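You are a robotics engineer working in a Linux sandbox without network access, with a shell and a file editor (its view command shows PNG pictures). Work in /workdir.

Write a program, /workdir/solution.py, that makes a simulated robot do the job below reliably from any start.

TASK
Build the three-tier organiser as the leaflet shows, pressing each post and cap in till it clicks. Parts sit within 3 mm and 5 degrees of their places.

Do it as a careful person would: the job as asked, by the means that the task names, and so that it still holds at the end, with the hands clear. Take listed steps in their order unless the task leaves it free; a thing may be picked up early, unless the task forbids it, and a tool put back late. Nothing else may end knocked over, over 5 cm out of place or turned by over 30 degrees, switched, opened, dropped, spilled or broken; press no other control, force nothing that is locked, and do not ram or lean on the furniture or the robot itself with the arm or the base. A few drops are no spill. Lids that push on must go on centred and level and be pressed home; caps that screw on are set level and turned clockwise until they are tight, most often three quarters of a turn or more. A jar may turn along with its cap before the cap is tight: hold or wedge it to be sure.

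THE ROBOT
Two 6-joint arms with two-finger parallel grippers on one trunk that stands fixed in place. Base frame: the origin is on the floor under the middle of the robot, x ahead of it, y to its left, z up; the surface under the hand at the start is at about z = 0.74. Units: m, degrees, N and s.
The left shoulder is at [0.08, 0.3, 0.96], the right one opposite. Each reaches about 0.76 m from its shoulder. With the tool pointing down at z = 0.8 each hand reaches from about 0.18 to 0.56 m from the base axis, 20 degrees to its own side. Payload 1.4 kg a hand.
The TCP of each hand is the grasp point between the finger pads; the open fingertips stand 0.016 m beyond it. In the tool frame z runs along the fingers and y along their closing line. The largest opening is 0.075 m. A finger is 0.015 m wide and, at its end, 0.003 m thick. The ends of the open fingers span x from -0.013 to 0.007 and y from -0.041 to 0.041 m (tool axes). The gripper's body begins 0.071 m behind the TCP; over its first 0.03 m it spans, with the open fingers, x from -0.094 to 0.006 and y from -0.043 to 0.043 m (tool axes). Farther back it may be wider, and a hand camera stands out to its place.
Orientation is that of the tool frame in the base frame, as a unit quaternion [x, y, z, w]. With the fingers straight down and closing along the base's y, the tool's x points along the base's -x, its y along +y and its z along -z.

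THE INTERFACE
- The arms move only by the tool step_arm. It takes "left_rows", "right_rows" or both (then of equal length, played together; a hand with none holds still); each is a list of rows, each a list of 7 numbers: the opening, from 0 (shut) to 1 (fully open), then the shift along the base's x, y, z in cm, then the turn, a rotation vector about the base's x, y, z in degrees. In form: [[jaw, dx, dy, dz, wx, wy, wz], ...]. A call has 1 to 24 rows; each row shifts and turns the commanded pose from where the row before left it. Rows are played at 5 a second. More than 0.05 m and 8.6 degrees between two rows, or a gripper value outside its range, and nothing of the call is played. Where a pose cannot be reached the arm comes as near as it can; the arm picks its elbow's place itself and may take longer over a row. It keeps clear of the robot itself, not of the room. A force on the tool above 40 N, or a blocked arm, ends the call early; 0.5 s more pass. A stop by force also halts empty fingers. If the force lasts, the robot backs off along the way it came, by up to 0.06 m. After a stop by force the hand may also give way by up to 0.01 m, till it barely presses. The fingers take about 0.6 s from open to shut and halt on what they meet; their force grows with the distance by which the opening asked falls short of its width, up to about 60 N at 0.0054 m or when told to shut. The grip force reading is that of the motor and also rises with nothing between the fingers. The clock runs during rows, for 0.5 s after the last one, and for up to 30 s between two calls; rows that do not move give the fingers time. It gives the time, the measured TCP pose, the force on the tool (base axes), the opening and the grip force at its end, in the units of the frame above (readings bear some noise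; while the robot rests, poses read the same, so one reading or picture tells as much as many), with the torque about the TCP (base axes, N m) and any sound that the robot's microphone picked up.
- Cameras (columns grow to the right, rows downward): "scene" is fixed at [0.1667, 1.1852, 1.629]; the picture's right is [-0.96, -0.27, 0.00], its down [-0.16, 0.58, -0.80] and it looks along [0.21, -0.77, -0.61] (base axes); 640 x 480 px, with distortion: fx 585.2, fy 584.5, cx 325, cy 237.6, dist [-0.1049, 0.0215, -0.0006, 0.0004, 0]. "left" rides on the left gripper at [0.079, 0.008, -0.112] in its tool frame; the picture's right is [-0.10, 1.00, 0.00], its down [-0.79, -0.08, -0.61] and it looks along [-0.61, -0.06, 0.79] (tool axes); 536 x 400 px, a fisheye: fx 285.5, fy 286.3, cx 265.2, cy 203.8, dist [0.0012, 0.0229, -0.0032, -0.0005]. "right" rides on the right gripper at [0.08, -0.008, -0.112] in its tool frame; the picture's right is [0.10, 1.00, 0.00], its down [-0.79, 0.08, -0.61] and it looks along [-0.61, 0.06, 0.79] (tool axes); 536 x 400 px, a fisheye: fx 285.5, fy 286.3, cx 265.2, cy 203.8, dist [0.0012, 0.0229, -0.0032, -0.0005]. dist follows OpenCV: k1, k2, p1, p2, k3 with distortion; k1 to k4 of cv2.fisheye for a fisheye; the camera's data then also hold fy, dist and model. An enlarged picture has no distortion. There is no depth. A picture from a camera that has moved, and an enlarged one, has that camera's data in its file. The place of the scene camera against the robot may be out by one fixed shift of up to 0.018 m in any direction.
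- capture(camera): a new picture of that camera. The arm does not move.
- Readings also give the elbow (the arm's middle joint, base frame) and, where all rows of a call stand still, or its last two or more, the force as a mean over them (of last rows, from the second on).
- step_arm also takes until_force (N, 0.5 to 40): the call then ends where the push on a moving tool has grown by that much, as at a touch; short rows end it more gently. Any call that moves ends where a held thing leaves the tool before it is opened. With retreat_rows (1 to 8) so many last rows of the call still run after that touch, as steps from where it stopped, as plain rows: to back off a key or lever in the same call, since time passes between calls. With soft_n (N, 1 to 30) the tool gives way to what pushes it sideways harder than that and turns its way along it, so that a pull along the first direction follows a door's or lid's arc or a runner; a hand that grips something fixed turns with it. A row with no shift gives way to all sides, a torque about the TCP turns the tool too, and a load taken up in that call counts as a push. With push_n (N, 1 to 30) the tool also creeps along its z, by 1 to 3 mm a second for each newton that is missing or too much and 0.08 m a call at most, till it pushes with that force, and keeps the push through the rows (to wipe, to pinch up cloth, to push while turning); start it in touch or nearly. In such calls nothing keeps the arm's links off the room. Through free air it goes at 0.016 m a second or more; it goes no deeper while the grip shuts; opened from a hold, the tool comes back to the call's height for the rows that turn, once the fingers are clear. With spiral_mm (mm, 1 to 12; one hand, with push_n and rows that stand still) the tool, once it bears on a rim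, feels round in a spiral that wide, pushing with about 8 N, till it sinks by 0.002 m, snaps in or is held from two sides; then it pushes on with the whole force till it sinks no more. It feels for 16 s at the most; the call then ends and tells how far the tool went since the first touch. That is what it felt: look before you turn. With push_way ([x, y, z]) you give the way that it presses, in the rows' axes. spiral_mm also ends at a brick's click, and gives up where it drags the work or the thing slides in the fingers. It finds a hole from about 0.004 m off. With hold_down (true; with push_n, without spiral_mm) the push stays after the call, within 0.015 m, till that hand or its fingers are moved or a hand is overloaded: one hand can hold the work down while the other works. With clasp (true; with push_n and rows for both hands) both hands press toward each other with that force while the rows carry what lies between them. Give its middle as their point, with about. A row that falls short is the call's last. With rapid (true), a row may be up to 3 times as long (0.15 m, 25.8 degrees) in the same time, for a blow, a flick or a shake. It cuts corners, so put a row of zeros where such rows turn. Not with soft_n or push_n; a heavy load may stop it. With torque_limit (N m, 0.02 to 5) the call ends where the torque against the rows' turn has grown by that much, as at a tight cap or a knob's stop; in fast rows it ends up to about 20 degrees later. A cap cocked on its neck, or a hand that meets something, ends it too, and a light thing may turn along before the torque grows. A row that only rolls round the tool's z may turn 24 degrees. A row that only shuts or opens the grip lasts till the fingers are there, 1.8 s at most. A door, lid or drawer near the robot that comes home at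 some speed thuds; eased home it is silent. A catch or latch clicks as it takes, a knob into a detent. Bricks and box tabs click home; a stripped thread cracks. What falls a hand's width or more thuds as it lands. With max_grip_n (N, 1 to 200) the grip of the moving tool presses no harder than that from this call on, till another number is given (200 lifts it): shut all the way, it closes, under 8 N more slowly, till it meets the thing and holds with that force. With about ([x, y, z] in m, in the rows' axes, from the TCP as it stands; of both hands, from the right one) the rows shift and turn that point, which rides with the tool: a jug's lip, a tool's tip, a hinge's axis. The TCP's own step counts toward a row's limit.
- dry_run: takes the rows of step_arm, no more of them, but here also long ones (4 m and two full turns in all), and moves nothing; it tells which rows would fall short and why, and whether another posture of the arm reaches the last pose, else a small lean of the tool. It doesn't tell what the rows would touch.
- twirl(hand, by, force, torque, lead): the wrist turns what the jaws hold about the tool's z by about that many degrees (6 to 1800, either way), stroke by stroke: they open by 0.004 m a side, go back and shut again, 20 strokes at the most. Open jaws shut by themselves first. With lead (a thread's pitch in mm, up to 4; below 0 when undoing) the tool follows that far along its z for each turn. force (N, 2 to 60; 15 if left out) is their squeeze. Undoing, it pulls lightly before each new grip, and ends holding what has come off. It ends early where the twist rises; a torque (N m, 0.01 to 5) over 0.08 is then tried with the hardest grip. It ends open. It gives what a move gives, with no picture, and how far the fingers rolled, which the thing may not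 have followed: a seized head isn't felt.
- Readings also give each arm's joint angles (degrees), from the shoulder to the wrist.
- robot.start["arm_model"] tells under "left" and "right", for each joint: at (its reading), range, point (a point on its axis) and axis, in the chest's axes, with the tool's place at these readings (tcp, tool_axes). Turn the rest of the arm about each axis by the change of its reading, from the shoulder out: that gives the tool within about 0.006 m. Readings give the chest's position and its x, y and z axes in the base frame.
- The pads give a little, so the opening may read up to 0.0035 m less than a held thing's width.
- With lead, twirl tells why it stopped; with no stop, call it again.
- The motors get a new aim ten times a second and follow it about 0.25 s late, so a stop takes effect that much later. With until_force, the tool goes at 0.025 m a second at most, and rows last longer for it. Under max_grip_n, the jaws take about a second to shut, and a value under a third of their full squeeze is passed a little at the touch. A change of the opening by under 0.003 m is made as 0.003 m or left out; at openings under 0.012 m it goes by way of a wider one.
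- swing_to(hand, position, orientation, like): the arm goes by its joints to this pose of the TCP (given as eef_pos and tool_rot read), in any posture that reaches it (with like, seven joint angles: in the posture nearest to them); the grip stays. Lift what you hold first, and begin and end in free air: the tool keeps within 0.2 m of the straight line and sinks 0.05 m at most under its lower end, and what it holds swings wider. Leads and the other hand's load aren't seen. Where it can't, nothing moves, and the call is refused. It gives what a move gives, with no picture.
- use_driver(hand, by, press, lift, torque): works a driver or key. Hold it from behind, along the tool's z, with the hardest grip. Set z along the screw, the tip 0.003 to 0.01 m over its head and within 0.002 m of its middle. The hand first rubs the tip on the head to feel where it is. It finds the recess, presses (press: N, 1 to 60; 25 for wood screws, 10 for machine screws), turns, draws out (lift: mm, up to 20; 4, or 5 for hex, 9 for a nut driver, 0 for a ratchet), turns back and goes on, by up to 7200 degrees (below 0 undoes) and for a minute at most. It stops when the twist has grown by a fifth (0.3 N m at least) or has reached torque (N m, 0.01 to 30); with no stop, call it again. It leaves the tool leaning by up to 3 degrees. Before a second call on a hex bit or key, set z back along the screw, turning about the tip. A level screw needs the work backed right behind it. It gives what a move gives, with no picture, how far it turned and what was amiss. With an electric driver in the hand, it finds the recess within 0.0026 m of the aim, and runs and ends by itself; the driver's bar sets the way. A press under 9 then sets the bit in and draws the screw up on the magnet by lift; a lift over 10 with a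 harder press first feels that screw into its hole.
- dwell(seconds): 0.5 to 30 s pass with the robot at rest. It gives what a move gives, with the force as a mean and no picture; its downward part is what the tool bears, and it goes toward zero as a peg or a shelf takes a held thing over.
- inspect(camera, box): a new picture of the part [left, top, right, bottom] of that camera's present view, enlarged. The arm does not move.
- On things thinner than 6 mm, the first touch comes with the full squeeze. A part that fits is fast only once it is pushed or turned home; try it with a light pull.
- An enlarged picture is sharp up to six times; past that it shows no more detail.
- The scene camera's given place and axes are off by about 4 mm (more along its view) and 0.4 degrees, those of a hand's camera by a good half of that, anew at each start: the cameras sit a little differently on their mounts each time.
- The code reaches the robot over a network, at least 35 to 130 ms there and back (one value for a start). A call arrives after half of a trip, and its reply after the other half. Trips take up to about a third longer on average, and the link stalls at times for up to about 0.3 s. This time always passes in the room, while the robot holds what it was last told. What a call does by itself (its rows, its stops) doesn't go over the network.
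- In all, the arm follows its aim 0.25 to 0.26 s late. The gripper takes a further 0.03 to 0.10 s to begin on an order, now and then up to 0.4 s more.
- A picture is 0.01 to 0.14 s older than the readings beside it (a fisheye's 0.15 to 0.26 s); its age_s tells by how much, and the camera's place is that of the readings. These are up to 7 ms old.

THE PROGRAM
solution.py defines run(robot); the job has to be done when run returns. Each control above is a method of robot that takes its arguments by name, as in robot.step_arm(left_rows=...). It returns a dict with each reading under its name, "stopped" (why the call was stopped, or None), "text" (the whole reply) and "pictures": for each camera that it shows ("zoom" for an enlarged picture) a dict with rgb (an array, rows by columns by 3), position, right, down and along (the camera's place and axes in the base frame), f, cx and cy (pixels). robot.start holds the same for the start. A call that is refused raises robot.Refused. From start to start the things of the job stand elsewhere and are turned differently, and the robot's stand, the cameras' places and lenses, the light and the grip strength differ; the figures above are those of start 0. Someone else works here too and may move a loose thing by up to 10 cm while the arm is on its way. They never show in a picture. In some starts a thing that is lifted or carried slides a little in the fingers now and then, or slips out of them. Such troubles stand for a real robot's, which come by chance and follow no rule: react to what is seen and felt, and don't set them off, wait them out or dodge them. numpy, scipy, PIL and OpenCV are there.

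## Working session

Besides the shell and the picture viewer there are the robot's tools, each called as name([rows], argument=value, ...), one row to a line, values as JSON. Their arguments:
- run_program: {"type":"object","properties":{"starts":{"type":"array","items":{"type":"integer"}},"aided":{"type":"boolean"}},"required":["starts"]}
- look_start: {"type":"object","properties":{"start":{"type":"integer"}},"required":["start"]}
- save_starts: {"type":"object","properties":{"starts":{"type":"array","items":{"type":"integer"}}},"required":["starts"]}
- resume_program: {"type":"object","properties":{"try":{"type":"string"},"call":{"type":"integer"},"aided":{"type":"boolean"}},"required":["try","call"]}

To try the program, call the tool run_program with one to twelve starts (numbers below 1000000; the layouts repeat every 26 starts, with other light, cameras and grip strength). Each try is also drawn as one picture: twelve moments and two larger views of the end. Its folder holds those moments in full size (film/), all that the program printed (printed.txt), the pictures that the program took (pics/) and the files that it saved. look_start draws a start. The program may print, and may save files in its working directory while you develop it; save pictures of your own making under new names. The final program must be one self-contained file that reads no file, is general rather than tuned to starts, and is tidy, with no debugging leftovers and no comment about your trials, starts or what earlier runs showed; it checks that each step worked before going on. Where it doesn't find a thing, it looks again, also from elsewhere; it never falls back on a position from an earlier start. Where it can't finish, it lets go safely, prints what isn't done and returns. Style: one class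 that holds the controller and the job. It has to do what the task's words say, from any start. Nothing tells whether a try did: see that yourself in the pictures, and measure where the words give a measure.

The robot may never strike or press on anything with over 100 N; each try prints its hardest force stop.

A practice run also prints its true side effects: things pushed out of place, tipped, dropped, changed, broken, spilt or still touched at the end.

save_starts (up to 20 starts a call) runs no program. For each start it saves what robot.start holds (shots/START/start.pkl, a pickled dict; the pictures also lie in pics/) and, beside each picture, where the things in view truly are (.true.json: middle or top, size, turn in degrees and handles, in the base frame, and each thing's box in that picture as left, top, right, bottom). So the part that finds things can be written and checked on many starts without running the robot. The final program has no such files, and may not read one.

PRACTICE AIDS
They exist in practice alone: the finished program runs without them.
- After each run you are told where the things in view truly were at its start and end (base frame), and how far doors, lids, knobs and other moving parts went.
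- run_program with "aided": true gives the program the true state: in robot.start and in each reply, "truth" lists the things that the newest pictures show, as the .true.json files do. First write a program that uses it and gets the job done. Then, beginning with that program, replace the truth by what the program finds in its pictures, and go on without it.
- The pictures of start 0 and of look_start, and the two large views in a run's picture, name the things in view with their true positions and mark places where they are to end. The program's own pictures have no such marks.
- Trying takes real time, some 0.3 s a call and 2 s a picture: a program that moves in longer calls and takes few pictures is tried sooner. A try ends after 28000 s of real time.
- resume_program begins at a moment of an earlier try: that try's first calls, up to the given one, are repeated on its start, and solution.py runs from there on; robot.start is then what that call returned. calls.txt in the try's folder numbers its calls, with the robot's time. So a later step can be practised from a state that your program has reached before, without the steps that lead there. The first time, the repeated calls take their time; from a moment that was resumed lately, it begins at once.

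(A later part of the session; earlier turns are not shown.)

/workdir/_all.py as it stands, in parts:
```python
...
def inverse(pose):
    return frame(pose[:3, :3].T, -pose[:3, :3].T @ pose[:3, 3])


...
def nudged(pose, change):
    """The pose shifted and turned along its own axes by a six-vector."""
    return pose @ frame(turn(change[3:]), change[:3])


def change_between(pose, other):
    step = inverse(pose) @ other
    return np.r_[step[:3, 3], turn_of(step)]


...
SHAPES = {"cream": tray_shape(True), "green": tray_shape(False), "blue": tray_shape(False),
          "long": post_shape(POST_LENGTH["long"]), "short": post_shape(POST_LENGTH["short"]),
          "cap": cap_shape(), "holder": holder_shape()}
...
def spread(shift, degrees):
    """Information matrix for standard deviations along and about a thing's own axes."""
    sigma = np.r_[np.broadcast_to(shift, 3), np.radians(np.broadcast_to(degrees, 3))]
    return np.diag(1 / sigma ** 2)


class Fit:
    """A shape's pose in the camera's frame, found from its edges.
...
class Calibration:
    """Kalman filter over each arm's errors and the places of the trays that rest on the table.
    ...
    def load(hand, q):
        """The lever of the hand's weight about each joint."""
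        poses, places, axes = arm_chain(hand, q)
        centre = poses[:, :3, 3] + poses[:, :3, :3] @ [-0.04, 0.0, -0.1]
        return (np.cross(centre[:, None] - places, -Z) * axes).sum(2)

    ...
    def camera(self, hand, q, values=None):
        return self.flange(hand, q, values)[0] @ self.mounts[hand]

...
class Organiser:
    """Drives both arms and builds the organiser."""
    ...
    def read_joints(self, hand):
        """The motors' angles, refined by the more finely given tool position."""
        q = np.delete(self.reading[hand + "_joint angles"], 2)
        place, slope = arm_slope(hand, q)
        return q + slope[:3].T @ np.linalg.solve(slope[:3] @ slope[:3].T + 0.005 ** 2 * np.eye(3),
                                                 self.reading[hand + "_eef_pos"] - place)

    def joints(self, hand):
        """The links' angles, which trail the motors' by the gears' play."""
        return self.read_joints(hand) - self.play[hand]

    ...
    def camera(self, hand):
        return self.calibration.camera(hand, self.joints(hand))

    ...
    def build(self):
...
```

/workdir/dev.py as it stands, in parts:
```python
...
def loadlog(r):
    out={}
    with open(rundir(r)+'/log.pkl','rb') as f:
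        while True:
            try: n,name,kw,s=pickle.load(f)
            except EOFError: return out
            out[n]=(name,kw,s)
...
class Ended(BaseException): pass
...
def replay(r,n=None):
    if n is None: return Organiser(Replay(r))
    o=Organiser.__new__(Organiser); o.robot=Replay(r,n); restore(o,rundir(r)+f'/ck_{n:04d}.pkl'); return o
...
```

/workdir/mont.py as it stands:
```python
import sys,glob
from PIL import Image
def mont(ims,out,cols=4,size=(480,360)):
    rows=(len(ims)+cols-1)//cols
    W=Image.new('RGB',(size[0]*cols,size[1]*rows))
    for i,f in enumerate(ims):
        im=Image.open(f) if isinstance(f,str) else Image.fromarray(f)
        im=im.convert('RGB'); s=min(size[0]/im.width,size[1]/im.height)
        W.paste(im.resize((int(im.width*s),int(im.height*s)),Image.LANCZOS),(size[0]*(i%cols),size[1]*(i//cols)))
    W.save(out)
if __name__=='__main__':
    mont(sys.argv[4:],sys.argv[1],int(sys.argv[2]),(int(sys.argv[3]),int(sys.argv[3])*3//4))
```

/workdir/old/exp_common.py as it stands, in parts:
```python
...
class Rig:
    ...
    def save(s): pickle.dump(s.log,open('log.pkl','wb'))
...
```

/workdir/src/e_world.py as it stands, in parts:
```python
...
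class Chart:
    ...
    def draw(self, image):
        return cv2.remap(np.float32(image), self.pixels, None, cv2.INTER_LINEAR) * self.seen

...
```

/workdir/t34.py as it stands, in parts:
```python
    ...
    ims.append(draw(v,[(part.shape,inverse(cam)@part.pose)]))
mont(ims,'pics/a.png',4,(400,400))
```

```bash
cd /workdir && cat > t37.py <<'EOF'
from dev import *
import dev
ims=[]
r,n=sys.argv[1],int(sys.argv[2])
o=replay(r,n); dev.note=lambda *a: print(o.robot.n,*a)
ft=dev.fit_tray
def fit_tray(view,kind,start,prior,reach,others=(),shape=None):
    f=ft(view,kind,start,prior,reach,others,shape)
    hand='right'
    into=inverse(o.camera(hand))
    ims.append(draw(view,[(shape or SHAPES[kind],start,(255,0,0),others)]+[(t.shape,into@t.pose,(0,255,255),()) for t in o.things if t is not o.base],2))
    print(o.calibration.state[o.calibration.slots[hand]].round(3), np.sqrt(np.diag(o.calibration.covariance))[o.calibration.slots[hand]].round(3))
    print(o.joints(hand), o.reading[hand+'_joint angles'])
    raise Ended()
dev.fit_tray=fit_tray
try: o.build()
except Ended: pass
Image.fromarray(ims[0]).save('pics/a.png')
EOF
grep -n "def draw" -A14 dev.py; grep -n "def fit_tray" -A28 src/e_world.py; python3 t37.py 28:32 536
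```

```text
5:def draw(v,items,scale=1,img=None):
6-    im=cv2.resize(v.rgb.astype(np.uint8),None,fx=scale,fy=scale,interpolation=cv2.INTER_CUBIC) if img is None else img
7-    for it in items:
8-        _,px,n,s,w=v.outline(it[0],it[1],it[3] if len(it)>3 else ())
9-        for p in px: cv2.circle(im,tuple(np.round(((p+0.5)*scale-0.5)*16).astype(int)),10,it[2] if len(it)>2 else (255,0,0),-1,cv2.LINE_AA,4)
10-    return im
11-def true_pose(t):
12-    k=KIND[t['name']]
13-    R=spin(Z,t['yaw'])@spin(Y,t['tilt'])
14-    off={'cream':0.011,'green':0.015,'blue':0.015,'long':0.053,'short':0.0405,'cap':0.0135,'holder':0.0105}[k]
15-    return k,frame(R,np.array(t['centre'])-R@Z*off)
16-def loadpic(f):
17-    j=json.load(open(f[:-4]+'.json')); j['rgb']=cv2.imread(f)[:,:,::-1]; return View(j)
18-def rundir(r):
19-    a,_,b=str(r).partition(':'); return glob.glob(f'/workdir/runs/{int(a):03d}_start{b or "*"}')[0]
178:def fit_tray(view, kind, start, prior, reach, others=(), shape=None):
179-    """Fits a tray, and tries the neighbouring rows of holes in case it has locked on the wrong one."""
180-    tint = None if shape else TINTS[kind]
181-    shape = shape or SHAPES[kind]
182-    best = Fit(view, shape, start, prior, reach, tint, others)
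183-    for _ in range(2 if reach > 0.005 else 0):
184-        if best.score > 0.6:
185-            break
186-        tries = [Fit(view, shape, nudged(best.pose, np.array([i * GRID[0], j * GRID[1], 0, 0, 0, 0])), prior,
187-                     0.005, tint, others, start) for i in (-1, 0, 1) for j in (-1, 0, 1) if i or j]
188-        best = max([best] + tries, key=lambda fit: fit.score)
189-    return best
536 move BUILD short right cost 2.2 beta 48 pick [-29.  50.  88.  46.  48. -86.] place [ 20.  52.  62.  60.  41. 107.]
540 relocate short lying 0.74 0 0.74 115 [ 3.55 -1.24  1.21]
542 relocate short lying 0.74 0 0.74 111 [-0.51  0.44 -0.11]
547 settled [-0.69  0.65 -1.38]
548 width 0.018 51.8
550 load short 0.69 71 [-0.33 -0.05  0.18] [-0.03 -0.43 -0.06]
553 load short 0.6 61 [-0.05  0.    0.12] [ 0.04 -0.05  0.05]
[ 0.85 -1.    0.29 -6.92  2.27  0.41  0.    2.4   1.31 -1.25  0.13  0.04 -0.01  0.   -0.    0.01 -0.01  0.   -0.    0.    0.    0.   -0.01 -0.  ] [0.46 0.46 0.4  0.26 0.14 0.32 0.   0.45 0.81 1.24 2.28 2.   0.   0.   0.   0.   0.   0.01 0.   0.   0.   0.   0.   0.01]
[ 20.55  50.63  55.28  68.37  40.56 107.06] [20.7, 50.7, 0.0, 55.3, 68.4, 40.5, 107.1]Traceback (most recent call last):
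  File "/workdir/t37.py", line 18, in <module>
    Image.fromarray(ims[0]).save('pics/a.png')
    ^^^^^
NameError: name 'Image' is not defined
```

```bash
cd /workdir && sed -i "s/Image.fromarray(ims\[0\]).save('pics\/a.png')/cv2.imwrite('pics\/a.png',ims[0][:,:,::-1])/" t37.py && python3 t37.py 28:32 536 | tail -3; cat runs/028_start32/printed.txt | tail; ls runs/028_start32 | head -20
```

```text
553 load short 0.6 61 [-0.05  0.    0.12] [ 0.04 -0.05  0.05]
[ 0.85 -1.    0.29 -6.92  2.27  0.41  0.    2.4   1.31 -1.25  0.13  0.04 -0.01  0.   -0.    0.01 -0.01  0.   -0.    0.    0.    0.   -0.01 -0.  ] [0.46 0.46 0.4  0.26 0.14 0.32 0.   0.45 0.81 1.24 2.28 2.   0.   0.   0.   0.   0.   0.01 0.   0.   0.   0.   0.   0.01]
[ 20.55  50.63  55.28  68.37  40.56 107.06] [20.7, 50.7, 0.0, 55.3, 68.4, 40.5, 107.1]
Stopped, since the organiser is not where it was. Not fitted: 1 x short post, 1 x blue tray, 4 x cap.
real 1480 2026 troubles 15 missed 0
calls.txt
ck_0073.pkl
ck_0098.pkl
ck_0127.pkl
ck_0133.pkl
ck_0160.pkl
ck_0187.pkl
ck_0215.pkl
ck_0251.pkl
ck_0288.pkl
ck_0321.pkl
ck_0357.pkl
ck_0391.pkl
ck_0428.pkl
ck_0464.pkl
ck_0483.pkl
ck_0536.pkl
ck_0560.pkl
ck_0608.pkl
ck_0656.pkl
```

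View /workdir/pics/a.png

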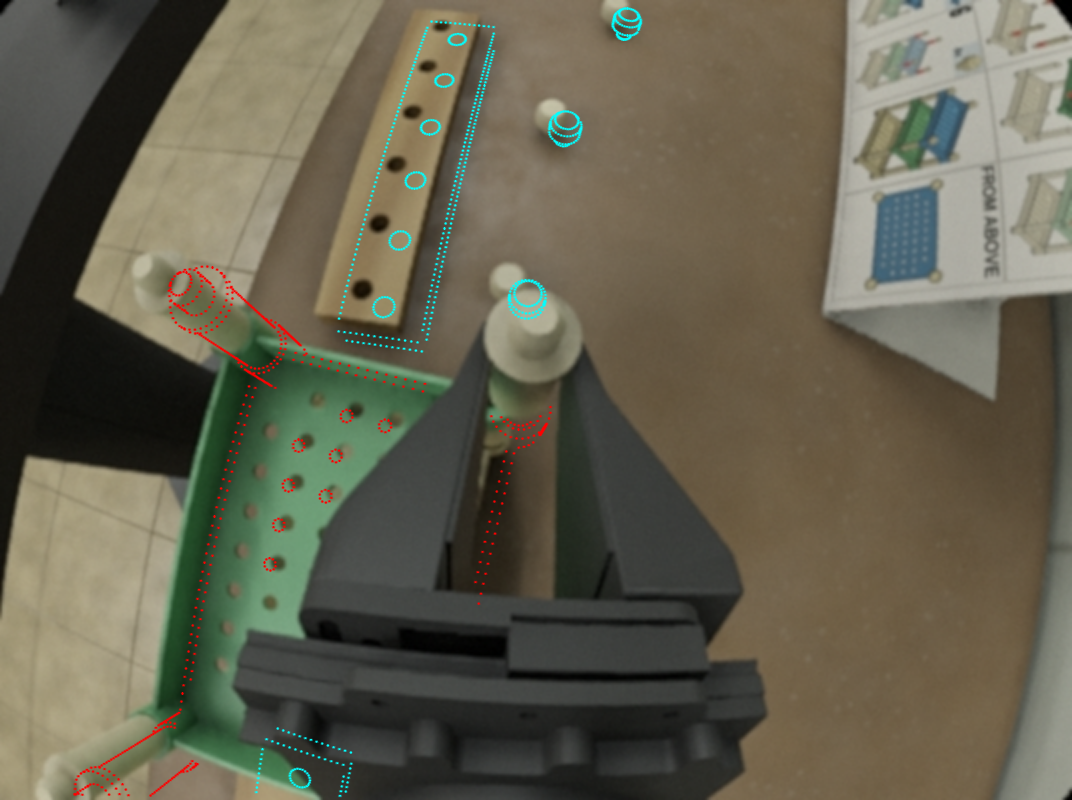

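```bash
cd /workdir && sed -n 19,120p dev.py; cat devtail.py | head -80
```

```text
    a,_,b=str(r).partition(':'); return glob.glob(f'/workdir/runs/{int(a):03d}_start{b or "*"}')[0]
def loadlog(r):
    out={}
    with open(rundir(r)+'/log.pkl','rb') as f:
        while True:
            try: n,name,kw,s=pickle.load(f)
            except EOFError: return out
            out[n]=(name,kw,s)
def decoded(s):
    s=dict(s); s['pictures']={k:{**p,'rgb':cv2.imdecode(p['png'],1)} for k,p in s['pictures'].items()}; return s
class Ended(BaseException): pass
class Replay:
    """Gives back the logged replies, as long as the same calls are made."""
    class Refused(Exception): pass
    def __init__(self,r,n=None):
        self.log=loadlog(r); self.n=min(self.log) if n is None else n; self.start=decoded(self.log[self.n][2])
    def __getattr__(self,name):
        def call(**kw):
            self.n+=1
            if self.n not in self.log or self.log[self.n][0]!=name: raise Ended(self.n,name)
            return decoded(self.log[self.n][2])
        return call
def note(*a): pass
def replay(r,n=None):
    if n is None: return Organiser(Replay(r))
    o=Organiser.__new__(Organiser); o.robot=Replay(r,n); restore(o,rundir(r)+f'/ck_{n:04d}.pkl'); return o
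def at(r,n,log=None,ck=None):
    """Organiser from the last checkpoint (or ck), with the readings of call n; returns it and that call's picture."""
    log=log or loadlog(r)
    cks=sorted(glob.glob(rundir(r)+'/ck_*.pkl')); early=[c for c in cks if int(c[-8:-4])<n]
    o=Organiser.__new__(Organiser); restore(o,ck or (early[-1] if early else cks[0])); o.robot=None
    for i in sorted(log):
        if i<=n: o.reading.update({k:v for k,v in log[i][2].items() if k!='pictures'})
    p=decoded(log[n][2])['pictures']
    return o,(View(list(p.values())[0]) if p else None)
class Pictures:
    """Serves the logged pictures of one posture; zooms that were not taken are made from the wide picture."""
    class Refused(Exception): pass
    def __init__(self,log): self.log=log; self.start=decoded(log[min(log)][2]); self.n=0; self.zooms=0; self.made=0
    def capture(self,camera): return decoded(self.log[self.n][2])
    def inspect(self,camera,box):
        self.zooms+=1; n=self.n+1; best=(1e9,None); box=np.array(box)
        while n in self.log and self.log[n][0]=='inspect':
            b=np.array(self.log[n][1]['box']); d=np.abs((b[:2]+b[2:]-box[:2]-box[2:])/2).max()
            if d<best[0]: best=(d,n)
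            n+=1
        if best[0]<14: return decoded(self.log[best[1]][2])
        self.made+=1
        p=decoded(self.log[self.n][2])['pictures'][camera]; v=View(p)
        r=v.rays([box[[0,1]],box[[2,1]],box[[2,3]],box[[0,3]]]); xy=r[:,:2]/np.maximum(r[:,2:],0.2); lo,hi=xy.min(0),xy.max(0); f=536/(hi-lo).max(); c=268-f*(lo+hi)/2
        yy,xx=np.mgrid[:536,:536]; px=v.project(np.column_stack([(xx.ravel()-c[0])/f,(yy.ravel()-c[1])/f,np.ones(536*536)])).reshape(536,536,2)
        q={k:p[k] for k in('position','right','down','along')}; q.update(f=f,cx=c[0],cy=c[1],rgb=cv2.remap(p['rgb'],np.float32(px),None,cv2.INTER_CUBIC))
        return {'pictures':{'zoom':q}}
def resurvey(r,most=18,each=None):
    log=loadlog(r); o=Organiser(Pictures(log)); k=0; done=set()
    for n,(name,kw,s) in log.items():
        if name=='step_arm':
            hand='left' if 'left_rows' in kw else 'right'; before=o.read_joints(hand)
            o.reading.update({a:b for a,b in s.items() if a!='pictures'}); o.play[hand]=np.clip(o.play[hand]+o.read_joints(hand)-before,-PLAY,PLAY)
            if hand not in done: done.add(hand); o.robot.n=n; o.find_fingers(hand)
        if name=='capture':
            o.robot.n=n; o.look(kw['camera']); k+=1
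            if each: each(o,kw['camera'],n)
            if k>=most: break
    o.base=o.thing('cream'); return o


# ================= development harness (not part of the final program)
import pickle, os, time, traceback, json
np.set_printoptions(precision=2, suppress=True, linewidth=170)
KIND={'small cream tray':'cream','small green tray':'green','small blue tray':'blue','long post':'long','short post':'short','post cap':'cap','post holder':'holder'}
def note(*a):
    with open('notes.txt','a') as f: print(*a,file=f)
def strip(r):
    r=dict(r); r['pictures']={k:{a:b for a,b in p.items() if a!='rgb'} for k,p in r.get('pictures',{}).items()}; return r
class Recorder:
    def __init__(self, robot, n=0):
        self.robot, self.start, self.Refused, self.n = robot, robot.start, robot.Refused, n
        self.file=open('log.pkl','wb'); self.truth=robot.start.get('truth'); self.wait=0
        self.put('start',{},robot.start)
    def put(self,name,kw,r):
        s=strip(r)
        for k,p in r.get('pictures',{}).items(): s['pictures'][k]['png']=cv2.imencode('.png',np.ascontiguousarray(p['rgb']),[cv2.IMWRITE_PNG_COMPRESSION,1])[1]
        pickle.dump((self.n,name,kw,s),self.file); self.file.flush()
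    def __getattr__(self,name):
        def call(**kw):
            t=time.time(); r=getattr(self.robot,name)(**kw); self.n+=1; self.wait+=time.time()-t
            if r.get('truth'): self.truth=r['truth']
            self.put(name,kw,r); return r
        return call
def checkpoint(o,label):
    if not isinstance(o.robot,Recorder): return
    d={k:v for k,v in o.__dict__.items() if k!='robot'}; d['reading']=strip(d['reading'])
    d['lens']={h:lean(v) for h,v in d['lens'].items()}
    class P(pickle.Pickler):
        def reducer_override(s,obj):
            if type(obj).__name__ in ('Thing','Shape','View','Calibration','Move','Grasp','Friction'): return (dict,({'__cls':type(obj).__name__},),None,None,iter(obj.__dict__.items()))
            return NotImplemented
    with open(f'ck_{o.robot.n:04d}.pkl','wb') as f: P(f).dump(d)
    note(f'[ck {o.robot.n} t={o.reading["clock"]:.0f}]',label)
def lean(v):
    w=View.__new__(View); w.__dict__={k:x for k,x in v.__dict__.items() if k not in('rgb','tone','usable')}; return w
def revive(x,memo):
    if id(x) in memo: return memo[id(x)]
    if isinstance(x,dict):
        if '__cls' in x:
            c=globals()[x['__cls']]; o=memo[id(x)]=c.__new__(c); o.__dict__={k:revive(v,memo) for k,v in x.items() if k!='__cls'}; return o
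        return {k:revive(v,memo) for k,v in x.items()}
    if isinstance(x,(list,tuple)): return type(x)(revive(v,memo) for v in x)
    return x
def restore(o,path):
    raw=pickle.load(open(path,'rb')); o.__dict__.update(dict(slack=0.0)); o.__dict__.update(revive(raw,{}))
    for v in o.lens.values(): v.usable=np.ones((v.height,v.width),np.uint8)
    for t in o.things+[t for t in o.held.values() if t]:
        [t.__dict__.setdefault(k,v) for k,v in Thing(t.kind,None).__dict__.items()]
        if t is not o.base: t.shape=SHAPES[t.kind]
    for h in HANDS:
        if o.held[h]: o.grip[h]=min(GRASPS[o.held[h].kind],key=lambda g:np.abs(g.pose-o.grip[h].pose).max()+abs(g.opening-o.grip[h].opening))
def begin(robot):
    """Organiser, restored from /workdir/resume.txt when this is a resumed try."""
    if robot.start['clock']>0:
        path=open('/workdir/resume.txt').read().strip(); o=Organiser.__new__(Organiser)
        o.robot=Recorder(robot,int(path[-8:-4])); restore(o,path); o.reading.update({k:v for k,v in robot.start.items() if k!='pictures'}); return o,True
    return Organiser(Recorder(robot)),False
def layout_truth():
    s=int(os.getcwd().split('start')[-1].split('_')[0])%26; out={}
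    for c in ('scene','left','right'):
        for t in json.load(open(f'/workdir/shots/{s}/pics/000_{c}.true.json'))['things']: out[(t['name'],tuple(t['centre']))]=t
    return list(out.values())
def compare(o,truth):
    left=list(o.things); line=[]
    for t in truth:
        k=KIND.get(t['name'])
        if not k: continue
        c=np.array(t['centre']); m=min([x for x in left if x.kind==k],key=lambda x:np.linalg.norm(x.middle[:2]-c[:2]),default=None)
        if m is None or np.linalg.norm(m.middle[:2]-c[:2])>0.03: line.append(f'MISSING {k}{c}'); continue
        left.remove(m); e=np.linalg.norm(m.middle[:2]-c[:2])*1000
        ax=spin(Z,t['yaw'])@spin(Y,t['tilt'])
        a=angle_between(ax[:,2],m.pose[:3,2]) if k in LENGTH else abs(wrap(yaw_of(m.pose)-t['yaw'],180))
        line.append(f'{k[0:2]}{e:.0f}'+(f'/ANGLE{a:.0f}' if a>5 else ''))
    print(' '.join(line),'| extra:',[(x.kind,x.attitude,x.middle[:2].round(2).tolist()) for x in left if x.kind!='holder'])
def status(o,hand,label=''):
    T,pl,ax=arm_chain(hand,o.read_joints(hand)); F=np.array(o.reading[hand+'_force']); M=np.array(o.reading[hand+'_moment'])
    tau=(np.cross(ax[0],T[0,:3,3]-pl[0])@F)+ax[0]@M
    extra=[l for l in o.reading['text'].split('\n') if not l.startswith(('left','right','chest','clock'))]
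```

```bash
cd /workdir && cat src/a_base.py; grep -n "sight\|REMARK\|recalib" runs/028_start32/notes.txt | head -120
```

```text
"""Builds the three-tier organiser: cream tray, long posts, green tray, short posts, blue tray, caps."""
import contextlib
import copy
import itertools
import math
from functools import lru_cache

import cv2
import numpy as np
from scipy.spatial import cKDTree
from scipy.spatial.transform import Rotation

X, Y, Z = np.eye(3)
HANDS = ("left", "right")
SIDE = {"left": 1.0, "right": -1.0}
OTHER = {"left": "right", "right": "left"}
TABLE = 0.74


# ---------------------------------------------------------------- rigid motions

def unit(v):
    v = np.asarray(v, float)
    return v / (np.linalg.norm(v, axis=-1, keepdims=True) + 1e-12)


def turn(vector):
    """Rotation matrix of a rotation vector in radians."""
    return cv2.Rodrigues(np.asarray(vector, float).reshape(3, 1))[0]


def turn_of(matrix):
    """Rotation vector of a rotation matrix."""
    return Rotation.from_matrix(matrix[:3, :3]).as_rotvec()


def spin(axis, degrees):
    return turn(np.asarray(axis, float) * math.radians(degrees))


def frame(rotation=None, position=(0.0, 0.0, 0.0)):
    out = np.eye(4)
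    if rotation is not None:
        out[:3, :3] = rotation
    out[:3, 3] = position
    return out


def spins(axis, radians):
    """Rotation matrices (n, 3, 3) about one unit axis."""
    cross = np.cross(np.eye(3), axis)
    radians = np.asarray(radians, float)[:, None, None]
    return np.eye(3) + np.sin(radians) * cross + (1 - np.cos(radians)) * (cross @ cross)


def frames(rotations, positions):
    out = np.tile(np.eye(4), (len(rotations), 1, 1))
    out[:, :3, :3], out[:, :3, 3] = rotations, positions
    return out


def inverse(pose):
    return frame(pose[:3, :3].T, -pose[:3, :3].T @ pose[:3, 3])


def apply(pose, points):
    return np.asarray(points, float) @ pose[:3, :3].T + pose[:3, 3]


def shifted(pose, shift):
    return frame(pose[:3, :3], pose[:3, 3] + shift)


def angle_between(a, b):
    return math.degrees(math.acos(float(np.clip(unit(a) @ unit(b), -1.0, 1.0))))


def aligning(a, b):
    """The smallest rotation that takes direction a to direction b."""
    a, b = unit(a), unit(b)
    axis = np.cross(a, b)
    if np.linalg.norm(axis) < 1e-9:
        axis = np.cross(a, X if abs(a[0]) < 0.9 else Y)
    return spin(unit(axis), angle_between(a, b))


def apart(a, b):
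    """Distance and angle (degrees) between two poses."""
    return (float(np.linalg.norm(a[:3, 3] - b[:3, 3])),
            math.degrees(np.linalg.norm(turn_of(a[:3, :3] @ b[:3, :3].T))))


def blend(a, b, share):
    return frame(turn(share * turn_of(b[:3, :3] @ a[:3, :3].T)) @ a[:3, :3],
                 a[:3, 3] + share * (b[:3, 3] - a[:3, 3]))


def nudged(pose, change):
    """The pose shifted and turned along its own axes by a six-vector."""
    return pose @ frame(turn(change[3:]), change[:3])


def change_between(pose, other):
    step = inverse(pose) @ other
    return np.r_[step[:3, 3], turn_of(step)]


def yaw_of(pose):
    return math.degrees(math.atan2(pose[1, 0], pose[0, 0]))


def wrap(degrees, period=360.0):
    return (degrees + period / 2) % period - period / 2


# ---------------------------------------------------------------- arm kinematics
# Joint vectors have six angles in degrees, without the model's idle third joint.

UPPER_ARM, FOREARM, FOREARM_BEND = 0.264, math.hypot(0.245, 0.06), math.atan2(0.06, 0.245)
WRIST_LINK = 0.074
WRIST_IN_TOOL = np.array([-0.044, 0.0, -0.1663])
LOW = np.array([-148.0, -88.0, 24.0, -88.0, 10.0, -118.0])
HIGH = np.array([173.0, 118.0, 155.0, 88.0, 170.0, 118.0])
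STIFFNESS = np.array([80.0, 80.0, 80.0, 10.0, 10.0, 10.0])
DEAD_BAND = np.array([0.25, 0.85, 0.38, 0.38, 0.36, 0.34])
JOINT_LEVERS = np.radians([0.45, 0.4, 0.35, 0.25, 0.2, 0.12])


def arm_base(hand):
    return np.array([0.06, 0.3 * SIDE[hand], 0.96])


def arm_chain(hand, q):
    """Tool poses (n, 4, 4), and the places and axes of the six joints (n, 6, 3), for joint vectors."""
    q = np.radians(np.asarray(q, float).reshape(-1, 6))
    s = SIDE[hand]
    rot, place = np.eye(3), arm_base(hand)
    places, axes = [], []
    for axis, angle, link in ((-s * Z, q[:, 0], (0.02, 0, 0)), (Y, q[:, 1], (0, 0, UPPER_ARM)),
                              (Y, q[:, 2] - math.pi / 2, (0.245, 0, 0.06)),
                              (Y, q[:, 3] - math.pi / 2, (0, 0, -WRIST_LINK)),
                              (s * X, q[:, 4] - math.pi / 2, (0, 0, 0)),
                              (s * Z, q[:, 5], WRIST_IN_TOOL * [1, -1, 1])):
        rot = rot @ spins(axis, angle)
        places.append(np.broadcast_to(place, (len(q), 3)))
        axes.append(rot @ axis)
        place = place + rot @ link
    return frames(rot * [-1, 1, -1], place), np.stack(places, 1), np.stack(axes, 1)


def arm_solve(hand, poses):
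    """Elbow-up joint vectors (n, 6) for tool poses; beyond its reach the arm comes out stretched."""
    poses = np.asarray(poses).reshape(-1, 4, 4)
    s = SIDE[hand]
    rot = poses[:, :3, :3]
    w = poses[:, :3, 3] + rot @ WRIST_IN_TOOL - arm_base(hand)
    heading = np.arctan2(w[:, 1], w[:, 0])
    out = np.stack([np.cos(heading), np.sin(heading), 0 * heading], 1)
    z = rot[:, :, 2]
    roll = np.arcsin(np.clip((z * np.cross(Z, out)).sum(1), -1, 1))
    lean = np.arctan2((z * out).sum(1), -z[:, 2])
    axis = out * np.cos(lean)[:, None] + Z * np.sin(lean)[:, None]
    twist = np.arctan2(-(rot[:, :, 1] * axis).sum(1), -(rot[:, :, 0] * axis).sum(1))
    r = np.hypot(w[:, 0], w[:, 1]) - 0.02 - WRIST_LINK * np.sin(lean)
    h = w[:, 2] + WRIST_LINK * np.cos(lean)
    bend = np.arccos(np.clip((r * r + h * h - UPPER_ARM ** 2 - FOREARM ** 2) / (2 * UPPER_ARM * FOREARM), -1, 1))
    q2 = np.arctan2(r, h) - np.arctan2(FOREARM * np.sin(bend), UPPER_ARM + FOREARM * np.cos(bend))
    q3 = bend + FOREARM_BEND
    return np.degrees(np.stack([-s * heading, q2, q3, math.pi - lean - q2 - q3, math.pi / 2 + s * roll,
                                s * twist], 1))


def joint_room(q):
    """Degrees from the nearest joint limit; an almost stretched elbow counts as a limit."""
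    return np.minimum(q - LOW, HIGH - q).min(-1)


def arm_slope(hand, q, point=(0.0, 0.0, 0.0)):
    """Where a point of the tool is, and how it shifts and turns for a degree of each joint (6, 6)."""
    poses, places, axes = arm_chain(hand, q)
    place = apply(poses[0], point)
    return place, np.radians(np.vstack([np.cross(axes[0], place - places[0]).T, axes[0].T]))


def wind_up(hand, q, force, point=(0.0, 0.0, 0.0)):
    """Degrees by which the commands must lead the joints for a point of the tool to exert a force."""
    poses, places, axes = arm_chain(hand, q)
    lever = (poses[:, :3, :3] @ point + poses[:, :3, 3])[:, None] - places
    angles = np.degrees(np.cross(axes, lever) @ force / STIFFNESS)
    return angles + DEAD_BAND * np.tanh(angles / DEAD_BAND / 2)
2:sight cream 0.37 259 [ 15.25  20.21 -28.75]
3:sight blue 0.67 469 [ 26.68  -7.75 -34.81]
4:sight cream 0.62 454 [-20.65  -0.17   6.38]
5:sight blue 0.62 387 [ 9.88 -0.53 -1.42]
6:sight cream 0.64 444 [ 4.86 -0.85 -4.24]
7:sight green 0.44 297 [ 6.62 10.6  -6.09]
8:sight green 0.19 143 [-1.3  -1.35 -1.45]
9:sight blue 0.42 292 [-2.11  0.86 -0.5 ]
10:sight blue 0.26 187 [-27.79  13.22  -3.64]
11:sight blue 0.21 151 [-14.63  10.43  -1.42]
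12:sight blue 0.53 376 [-2.97 -2.84  1.47]
13:sight blue 0.19 145 [26.87 -0.79  0.93]
14:sight blue 0.2 143 [ 6.77 -2.96 -1.79]
15:sight cream 0.15 114 [-19.89  31.55  -1.93]
16:sight blue 0.32 223 [ 5.05 -1.39 -2.31]
17:sight blue 0.3 211 [-0.05  1.12 -3.49]
18:sight blue 0.19 129 [ 2.63 -1.07 -1.38]
20:sight cream 0.48 337 [-19.68   4.32  -7.32]
21:sight cream 0.72 513 [-8.37  7.21 -5.74]
22:sight green 0.72 535 [-1.76  0.18  1.49]
23:sight cream 0.74 568 [-0.17 -1.21  1.29]
24:sight green 0.8 438 [ 0.95 -1.15 -1.75]
25:sight cream 0.82 613 [ 1.59 -8.97  4.71]
26:sight green 0.75 584 [ 0.44 -1.45 -0.75]
27:sight cream 0.74 550 [-3.18 -1.53 -0.4 ]
28:sight green 0.72 355 [ 0.26 -0.47 -1.11]
29:sight green 0.29 198 [ 2.37  2.31 -2.78]
30:sight green 0.55 400 [-0.52  0.53  0.13]
31:sight green 0.55 397 [ 7.6  -0.69  0.21]
32:sight green 0.25 183 [  6.14 -36.02  -2.2 ]
33:sight green 0.66 458 [ 0.99  0.41 -1.23]
34:sight green 0.29 202 [ 1.97 -0.16 -1.54]
60:sight blue 0.75 276 [-2.09 -0.97  1.75]
71:sight cream 0.65 398 [ 2.02  1.13 -1.41]
72:sight cream 0.6 341 [-0.19  0.44 -0.53]
77:sight cream 0.64 390 [ 1.38  0.01 -3.15]
95:sight cream 0.84 430 [-2.72 -6.5   0.6 ]
97:sight cream 0.83 456 [ 0.22 -0.4   0.07]
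110:sight cream 0.77 75 [ 0.32  0.9  -0.4 ]
112:sight cream 0.77 76 [-0.04 -0.58  1.07]
125:sight cream 0.73 77 [-0.06 -1.2  -0.63]
127:sight cream 0.77 77 [-0.12 -0.44  0.  ]
140:sight cream 0.6 215 [-1.05 -0.78 -0.79]
142:sight cream 0.65 241 [ 1.85  0.56 -1.11]
149:sight green 0.75 511 [ 4.69  1.12 -1.8 ]
150:sight green 0.74 470 [1.31 0.24 0.26]
155:sight cream 0.73 572 [-2.81  1.45  0.71]
168:sight cream 0.73 421 [-0.17  1.45 -1.48]
170:sight cream 0.72 409 [-0.7  -0.18  0.92]
184:sight cream 0.68 74 [ 2.63  0.28 -0.63]
186:sight cream 0.67 87 [-1.58  1.27 -0.52]
200:sight cream 0.57 58 [ 4.55  1.03 -1.47]
206:sight cream 0.71 546 [-4.04  0.22 -0.56]
214:sight cream 0.65 577 [ 1.89  1.9  -0.47]
216:sight cream 0.67 606 [-0.32  0.71  0.1 ]
229:sight cream 0.31 128 [-1.86 -0.43 -3.1 ]
237:sight cream 0.7 771 [-1.03 -0.3   0.01]
245:sight cream 0.27 110 [ -2.66 -14.83  -3.13]
253:sight cream 0.74 439 [ 0.69 -0.35  0.54]
261:sight cream 0.34 164 [-17.11   1.32  -0.61]
269:sight cream 0.72 574 [-0.69 -0.47  0.18]
270:sight blue 0.61 325 [ 1.77 -2.   -2.24]
278:sight cream 0.32 164 [-15.21   2.37   0.18]
286:sight cream 0.61 483 [-0.75  1.72  0.15]
294:sight cream 0.31 150 [-15.09   0.17  -0.36]
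302:sight cream 0.65 450 [ 2.85 -1.71  0.15]
310:sight cream 0.31 150 [-15.17   1.05  -0.61]
316:sight cream 0.66 561 [-0.88 -0.74  0.77]
324:sight cream 0.33 161 [-16.12   0.21  -0.98]
330:sight cream 0.66 459 [ 0.93 -1.84  0.93]
347:sight cream 0.33 172 [-17.31   1.97  -0.54]
354:sight cream 0.71 704 [ 0.41 -0.19 -0.69]
362:sight cream 0.32 162 [-16.34   0.99   0.06]
370:sight cream 0.73 390 [-2.29 -1.32  0.65]
371:sight blue 0.63 186 [-1.17 -0.6   0.71]
379:sight cream 0.35 172 [-13.87   4.01   0.37]
386:sight cream 0.7 630 [-0.07  1.31 -0.14]
387:sight blue 0.62 440 [ 2.16  0.83 -1.27]
396:sight cream 0.32 163 [-14.8    1.24  -0.72]
403:sight cream 0.66 160 [-2.05 -0.01 -0.64]
420:sight cream 0.31 153 [-13.9    2.42   0.64]
427:sight cream 0.75 424 [ 0.12  0.21 -0.  ]
435:sight cream 0.27 105 [ -2.5  -15.91  -3.59]
```

```bash
cd /workdir && cat > t38.py <<'EOF'
# collect calibration observations by replay: t38.py RUN:START [until call]
from dev import *
import dev
r=sys.argv[1]; until=int(sys.argv[2])
o=replay(r); obs=[]
ob=Calibration.observe
def observe(self,hand,q,kind,fit,gate=30.0):
    ok=ob(self,hand,q,kind,fit,gate)
    obs.append(dict(n=o.robot.n,hand=hand,q=q.copy(),kind=kind,pose=fit.pose,info=fit.information,score=fit.score,count=fit.count,ok=ok,built=len(o.built),state=self.state.copy()))
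    print(o.robot.n,hand,kind,q.round(0),round(fit.score,2),round(fit.count),ok,self.state[self.slots[hand]][:12].round(1),flush=True)
    return ok
Calibration.observe=observe
cap=Organiser.capture
def capture(self,hand):
    if self.robot.n>=until: raise Ended()
    return cap(self,hand)
Organiser.capture=capture
try: o.build()
except Ended as e: print('ended',e.args)
pickle.dump(obs,open(f'x/obs_{r.replace(":","_")}.pkl','wb'))
EOF
time python3 t38.py 28:32 553
```

```text
5 right blue [ -0.   0. 100.  56.  91.   0.] 0.67 469 True [ 0.  -0.8 -0.7 -5.2  1.  -0.6  0.  -0.3 -0.2 -0.3 -0.  -0. ]
9 right cream [25. 30. 55. 65. 89. 60.] 0.62 454 True [-0.  -0.  -0.9 -6.   0.5 -2.3  0.   0.3 -0.3 -0.3  0.1  0. ]
9 right blue [25. 30. 55. 65. 89. 60.] 0.62 387 True [ 0.  -0.3 -0.8 -5.2  1.4 -0.5  0.   0.2 -0.3 -0.2  0.2  0. ]
14 right cream [45. 10. 90. 60. 90. 10.] 0.64 444 True [-0.   0.  -0.7 -6.   2.2 -0.   0.   1.  -0.2 -0.1  0.2  0. ]
49 left cream [  0.   1. 100.  55.  89.  -0.] 0.72 513 True [ 0.2  0.3 -0.2 -2.5  0.7  0.   0.   0.1 -0.1 -0.1  0.  -0. ]
49 left green [  0.   1. 100.  55.  89.  -0.] 0.72 535 True [ 0.1  0.4 -0.1 -2.6  0.6  0.1  0.   0.1 -0.  -0.1  0.  -0. ]
53 left cream [ 10.  34.  51.  65.  90. -75.] 0.74 568 True [ 0.1  0.5 -0.2 -2.7  0.6 -0.1  0.   0.4 -0.1 -0.1 -0.  -0. ]
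53 left green [ 10.  34.  51.  65.  90. -75.] 0.8 438 True [ 0.1  0.3 -0.1 -2.4  0.7 -0.1  0.   0.2 -0.  -0.  -0.  -0. ]
57 left cream [25. 30. 56. 65. 90. 60.] 0.82 613 True [-0.6 -0.  -0.3 -1.5 -0.3 -1.   0.   0.9 -0.1  0.4 -0.2  0. ]
57 left green [25. 30. 56. 65. 90. 60.] 0.75 584 True [-0.6 -0.1 -0.3 -1.3 -0.3 -1.   0.   1.1 -0.1  0.5 -0.3  0.1]
59 left cream [45. 10. 89. 60. 90. 10.] 0.74 550 True [-0.5 -0.2 -0.3 -1.1  0.  -0.8  0.   1.5 -0.   0.7 -0.3  0.1]
59 left green [45. 10. 89. 60. 90. 10.] 0.72 355 True [-0.5 -0.1 -0.3 -1.1  0.1 -0.8  0.   1.5 -0.   0.6 -0.3  0.1]
70 left green [-30.   5. 100.  65.  90. -20.] 0.66 458 True [-0.5 -0.1 -0.3 -1.1  0.  -0.9  0.   1.6 -0.   0.3 -0.2  0.1]
136 right blue [ 14.  42.  64.  47. 118. -56.] 0.75 276 True [ 0.7 -0.1 -0.9 -5.7  2.1  0.   0.   1.  -0.2 -0.3  1.   0.1]
163 right cream [25. 52. 73. 16. 79. -9.] 0.65 398 True [ 0.7 -0.1 -0.3 -6.5  2.   0.1  0.   1.1  0.1  0.8  1.4  0. ]
165 right cream [25. 54. 75. 13. 79. -9.] 0.6 341 True [ 0.6 -0.2 -0.1 -6.6  1.9  0.1  0.   1.1  0.2  1.1  1.7  0. ]
187 right cream [ 58.  49.  74.  63. 135.  91.] 0.64 390 True [ 0.7 -0.3 -0.2 -6.6  2.3  0.2  0.   1.3  0.9  1.8 -0.5  0. ]
235 left cream [ 62.  45.  84.  70. 134. -65.] 0.84 430 True [-0.4 -0.3 -0.2 -0.9 -0.  -0.8  0.   1.9 -0.3  0.5 -1.9  0. ]
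239 left cream [ 63.  48.  82.  69. 134. -65.] 0.83 456 True [-0.4 -0.3 -0.2 -1.  -0.  -0.8  0.   1.9 -0.2  0.8 -2.1  0. ]
269 left cream [ 51.  58.  60.  70. 136. -81.] 0.77 75 True [-0.4 -0.3 -0.1 -1.  -0.  -0.8  0.   1.9 -0.3  0.8 -1.7  0. ]
275 left cream [ 51.  59.  61.  68. 137. -80.] 0.77 76 True [-0.4 -0.3 -0.1 -1.1 -0.  -0.8  0.   2.  -0.2  0.9 -1.7  0. ]
306 left cream [38. 63. 51. 66. 41. 94.] 0.73 77 True [-0.4 -0.2 -0.1 -1.1  0.  -0.8  0.   1.9 -0.1  1.  -1.2  0. ]
309 left cream [38. 63. 52. 65. 41. 94.] 0.77 77 True [-0.4 -0.2 -0.1 -1.2  0.1 -0.8  0.   1.9 -0.1  1.2 -0.8  0. ]
341 right cream [ 20.  23. 126. -13.  89.   1.] 0.6 215 True [ 0.8 -0.9  0.3 -7.   2.2  0.3  0.   2.2  1.4 -1.1  0.3  0.1]
344 right cream [ 20.  25. 126. -14.  90.   1.] 0.65 241 True [ 0.8 -0.9  0.5 -7.2  2.1  0.3  0.   2.2  1.4 -0.8  0.4  0.1]
362 left green [-7. 49. 72. 37. 86. -8.] 0.75 511 True [-0.5 -0.2  0.6 -1.9  0.  -0.9  0.   1.8  0.1  2.3 -1.9  0. ]
364 left green [-7. 52. 71. 36. 86. -8.] 0.74 470 True [-0.5 -0.3  0.9 -2.2  0.  -0.9  0.   1.8  0.2  2.8 -2.2  0. ]
377 left cream [ 45.  42.  60.  63. 106.  43.] 0.73 572 True [-0.5 -0.2  1.  -2.3  0.  -0.9  0.   1.8  0.1  2.8 -2.2 -0. ]
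412 right cream [ 52.  22. 103.  70. 136. -80.] 0.73 421 True [ 0.8 -0.9  0.5 -7.2  2.2  0.3  0.   2.3  1.3 -1.1  0.7  0.1]
415 right cream [ 52.  23. 104.  68. 135. -80.] 0.72 409 True [ 0.8 -0.9  0.5 -7.2  2.2  0.3  0.   2.4  1.3 -0.7  0.2  0.1]
445 right cream [ 40.  35.  82.  66. 136. -96.] 0.68 74 True [ 0.8 -1.   0.5 -7.2  2.2  0.3  0.   2.4  1.4 -0.7  0.3  0.1]
449 right cream [ 40.  35.  84.  62. 136. -97.] 0.67 87 True [ 0.8 -0.9  0.5 -7.2  2.2  0.3  0.   2.3  1.4 -0.6  0.3  0.1]
500 left cream [41. 26. 77. 61. 74. 13.] 0.71 546 True [-0.5 -0.2  0.9 -2.3  0.1 -0.9  0.   1.9  0.2  3.1 -1.2  0. ]
521 right cream [ 66.  34.  83.  64. 136. -99.] 0.65 577 True [ 0.8 -1.   0.3 -6.9  2.2  0.4  0.   2.4  1.4 -1.2  0.3  0. ]
524 right cream [ 66.  35.  84.  61. 136. -99.] 0.67 606 True [ 0.8 -1.   0.3 -6.9  2.3  0.4  0.   2.4  1.3 -1.3  0.1  0. ]
ended ()
real	1m59.722s
user	2m11.869s
sys	0m2.326s
```

```bash
cd /workdir && cat > t39.py <<'EOF'
from dev import *
import dev
r,n=sys.argv[1],int(sys.argv[2])
o=replay(r,n); dev.note=lambda *a: None
ft=dev.fit_tray
def fit_tray(view,kind,start,prior,reach,others=(),shape=None):
    hand='right'; cam=o.camera(hand); res=[]
    for dx in (-0.012,-0.006,0,0.006,0.012):
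        for dy in (-0.012,-0.006,0,0.006,0.012):
            s=nudged(start,np.array([dx,dy,0,0,0,0]))
            f=Fit(view,shape,s,spread([0.015,0.015,0.01],[2,2,6]),0.005,None,others,start)
            res.append((f.score,f.count,dx,dy,f))
    res.sort(key=lambda x:-x[0])
    for x in res[:6]: print(np.round(x[:4],3), change_between(start,x[4].pose)*[1e3,1e3,1e3,57.3,57.3,57.3], (cam@x[4].pose-cam@start)[:3,3]*1e3)
    f=res[0][4]
    obs=pickle.load(open('x/obs_28_32.pkl','rb'))
    obs.append(dict(n=o.robot.n,hand=hand,q=o.joints(hand),kind=kind,pose=f.pose,info=f.information,score=f.score,count=f.count,ok=True,built=len(o.built)))
    pickle.dump(obs,open('x/obs_28_32b.pkl','wb'))
    print('observe ->',copy.deepcopy(o.calibration).observe(hand,o.joints(hand),kind,f))
    cv2.imwrite('pics/a.png',draw(view,[(shape,f.pose,(255,0,0),others)],2)[:,:,::-1])
    raise Ended()
dev.fit_tray=fit_tray
try: o.build()
except Ended: pass
EOF
python3 t39.py 28:32 536
```

```text
[  0.41 202.41   0.01   0.01] [-1.68 15.93 -1.27  1.16  2.73  1.72] [-15.92  -1.85  -1.24]
[  0.41 202.02   0.     0.01] [ 1.41 14.42 -0.93  0.41  0.63  0.82] [-14.43   1.26  -0.9 ]
[  0.3  129.55   0.     0.  ] [-5.04 -1.03 -2.41 -0.56  2.77  2.66] [ 1.08 -5.03 -2.41]
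[  0.28 134.95  -0.01   0.01] [-7.22 11.38  0.15 -0.35  0.2   0.21] [-11.3   -7.34   0.19]
[  0.28 121.93  -0.01   0.  ] [-7.51 -4.06  1.21 -1.29 -1.68 -0.05] [ 4.15 -7.47  1.21]
[  0.27 121.28  -0.01   0.01] [-15.62   5.43  -3.51  -0.65   1.07   0.23] [ -5.28 -15.68  -3.47]
observe -> False
```

View /workdir/pics/a.png

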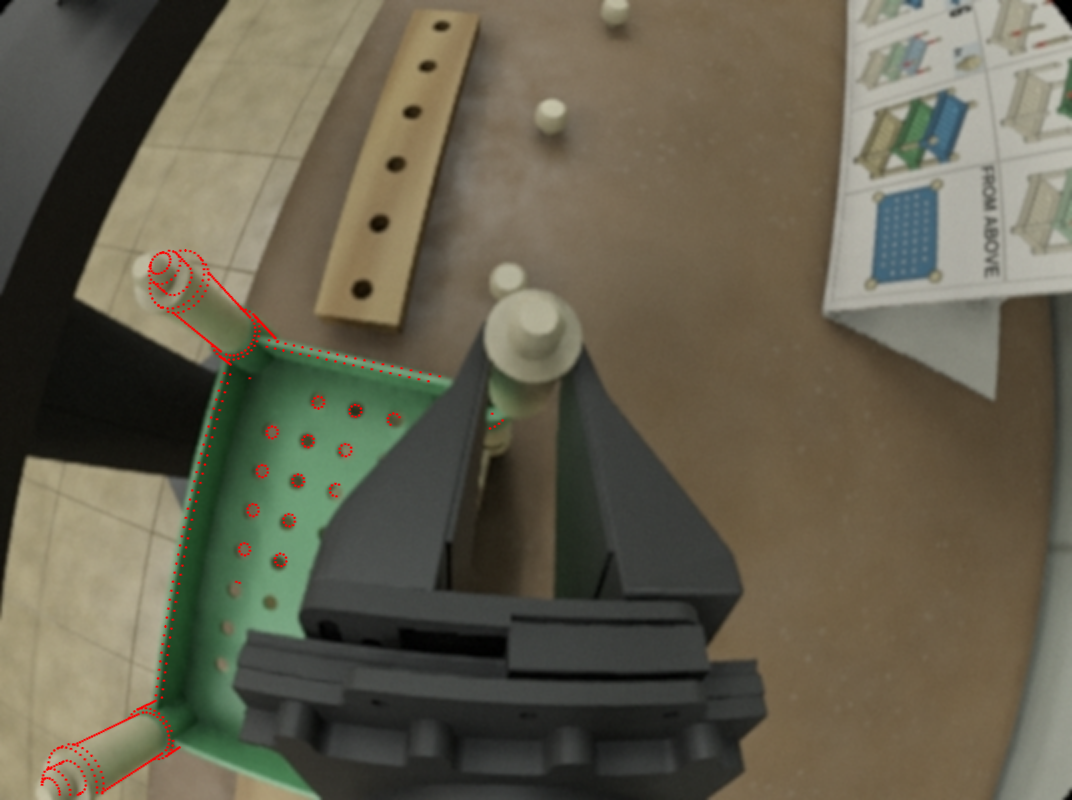

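```bash
cd /workdir && cat > t40.py <<'EOF'
from dev import *
log=loadlog(sys.argv[1])
for n in range(int(sys.argv[2]),int(sys.argv[3])):
    name,kw,s=log[n]
    print(n,name,{k:(len(v) if k.endswith('rows') else v) for k,v in kw.items()},s.get('clock'),s.get('right_joint angles'),s.get('right_eef_pos'),s.get('right_force'),[ (k,np.round(p['position'],4),p.get('age_s')) for k,p in s['pictures'].items()])
    if len(sys.argv)>4: print(s['text'])
EOF
python3 t40.py 28:32 548 558; python3 t40.py 28:32 552 555 1 | cut -c1-300
```

```text
548 step_arm {'right_rows': 3} 864.3 [-28.6, 51.6, 0.0, 85.2, 48.6, 48.1, -87.4] [0.462, -0.4301, 0.7608] [-0.4, 0.1, 0.7] []
549 step_arm {'right_rows': 7} 866.3 [-28.3, 46.2, 0.0, 82.7, 56.7, 48.1, -87.4] [0.4625, -0.4281, 0.8101] [-0.4, 0.0, -1.0] []
550 inspect {'camera': 'right', 'box': [214, 106, 322, 240]} None None None None [('zoom', array([ 0.4 , -0.55,  0.84]), 0.19)]
551 step_arm {'right_rows': 24} 872.0 [6.5, 29.4, 0.0, 62.8, 65.3, 42.7, 50.7] [0.4738, -0.1068, 1.0801] [0.3, -0.6, 0.3] []
552 step_arm {'right_rows': 13} 875.2 [20.7, 50.7, 0.0, 55.3, 68.4, 40.5, 107.1] [0.477, 0.0222, 0.9699] [-4.4, -0.7, -1.0] []
553 inspect {'camera': 'right', 'box': [214, 106, 322, 241]} None None None None [('zoom', array([ 0.49, -0.01,  1.1 ]), 0.19)]
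554 capture {'camera': 'right'} None None None None [('right', array([ 0.49, -0.01,  1.1 ]), 0.197)]
555 capture {'camera': 'right'} None None None None [('right', array([ 0.49, -0.01,  1.1 ]), 0.203)]
556 inspect {'camera': 'right', 'box': [20, 116, 99, 186]} None None None None [('zoom', array([ 0.49, -0.01,  1.1 ]), 0.171)]
557 inspect {'camera': 'right', 'box': [94, 63, 164, 166]} None None None None [('zoom', array([ 0.49, -0.01,  1.1 ]), 0.174)]
552 step_arm {'right_rows': 13} 875.2 [20.7, 50.7, 0.0, 55.3, 68.4, 40.5, 107.1] [0.477, 0.0222, 0.9699] [-4.4, -0.7, -1.0] []
clock: 875.2
left_eef_pos: [0.2134, 0.5093, 1.002]
left_tool_rot: [0.131, 0.991, 0.017, 0.012]
left_force: [0.9, 1.1, 0.7]
left_moment: [0.0, -0.04, 0.01]
left_opening: 0.0194
left_gripper_force: 0.0
left_joint angles: [-45.2, -0.7, 0.0, 100.1, 78.2, 90.0, -60.3]
left_elbow: [0.0719, 0.3121, 1.224]
right_eef_pos: [0.477, 0.0222, 0.9699]
right_tool_rot: [0.606, 0.675, 0.225, -0.356]
right_force: [-4.4, -0.7, -1.0]
right_moment: [-0.05, -0.05, 0.02]
right_opening: 0.018
right_gripper_force: 51.7
right_joint angles: [20.7, 50.7, 0.0, 55.3, 68.4, 40.5, 107.1]
right_elbow: [0.2702, -0.2211, 1.1268]
right joints allow a turn about the tool's z of: [10.0, -40.0]
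chest position: [-0.0002, 0.0, 0.96]
chest axes: [[1.0, 0.0, 0.0], [0.0, 1.0, 0.0], [0.0, 0.0, 1.0]]
553 inspect {'camera': 'right', 'box': [214, 106, 322, 241]} None None None None [('zoom', array([ 0.49, -0.01,  1.1 ]), 0.19)]
3.81 times; it has an f, cx and cy of its own
554 capture {'camera': 'right'} None None None None [('right', array([ 0.49, -0.01,  1.1 ]), 0.197)]
taken
```

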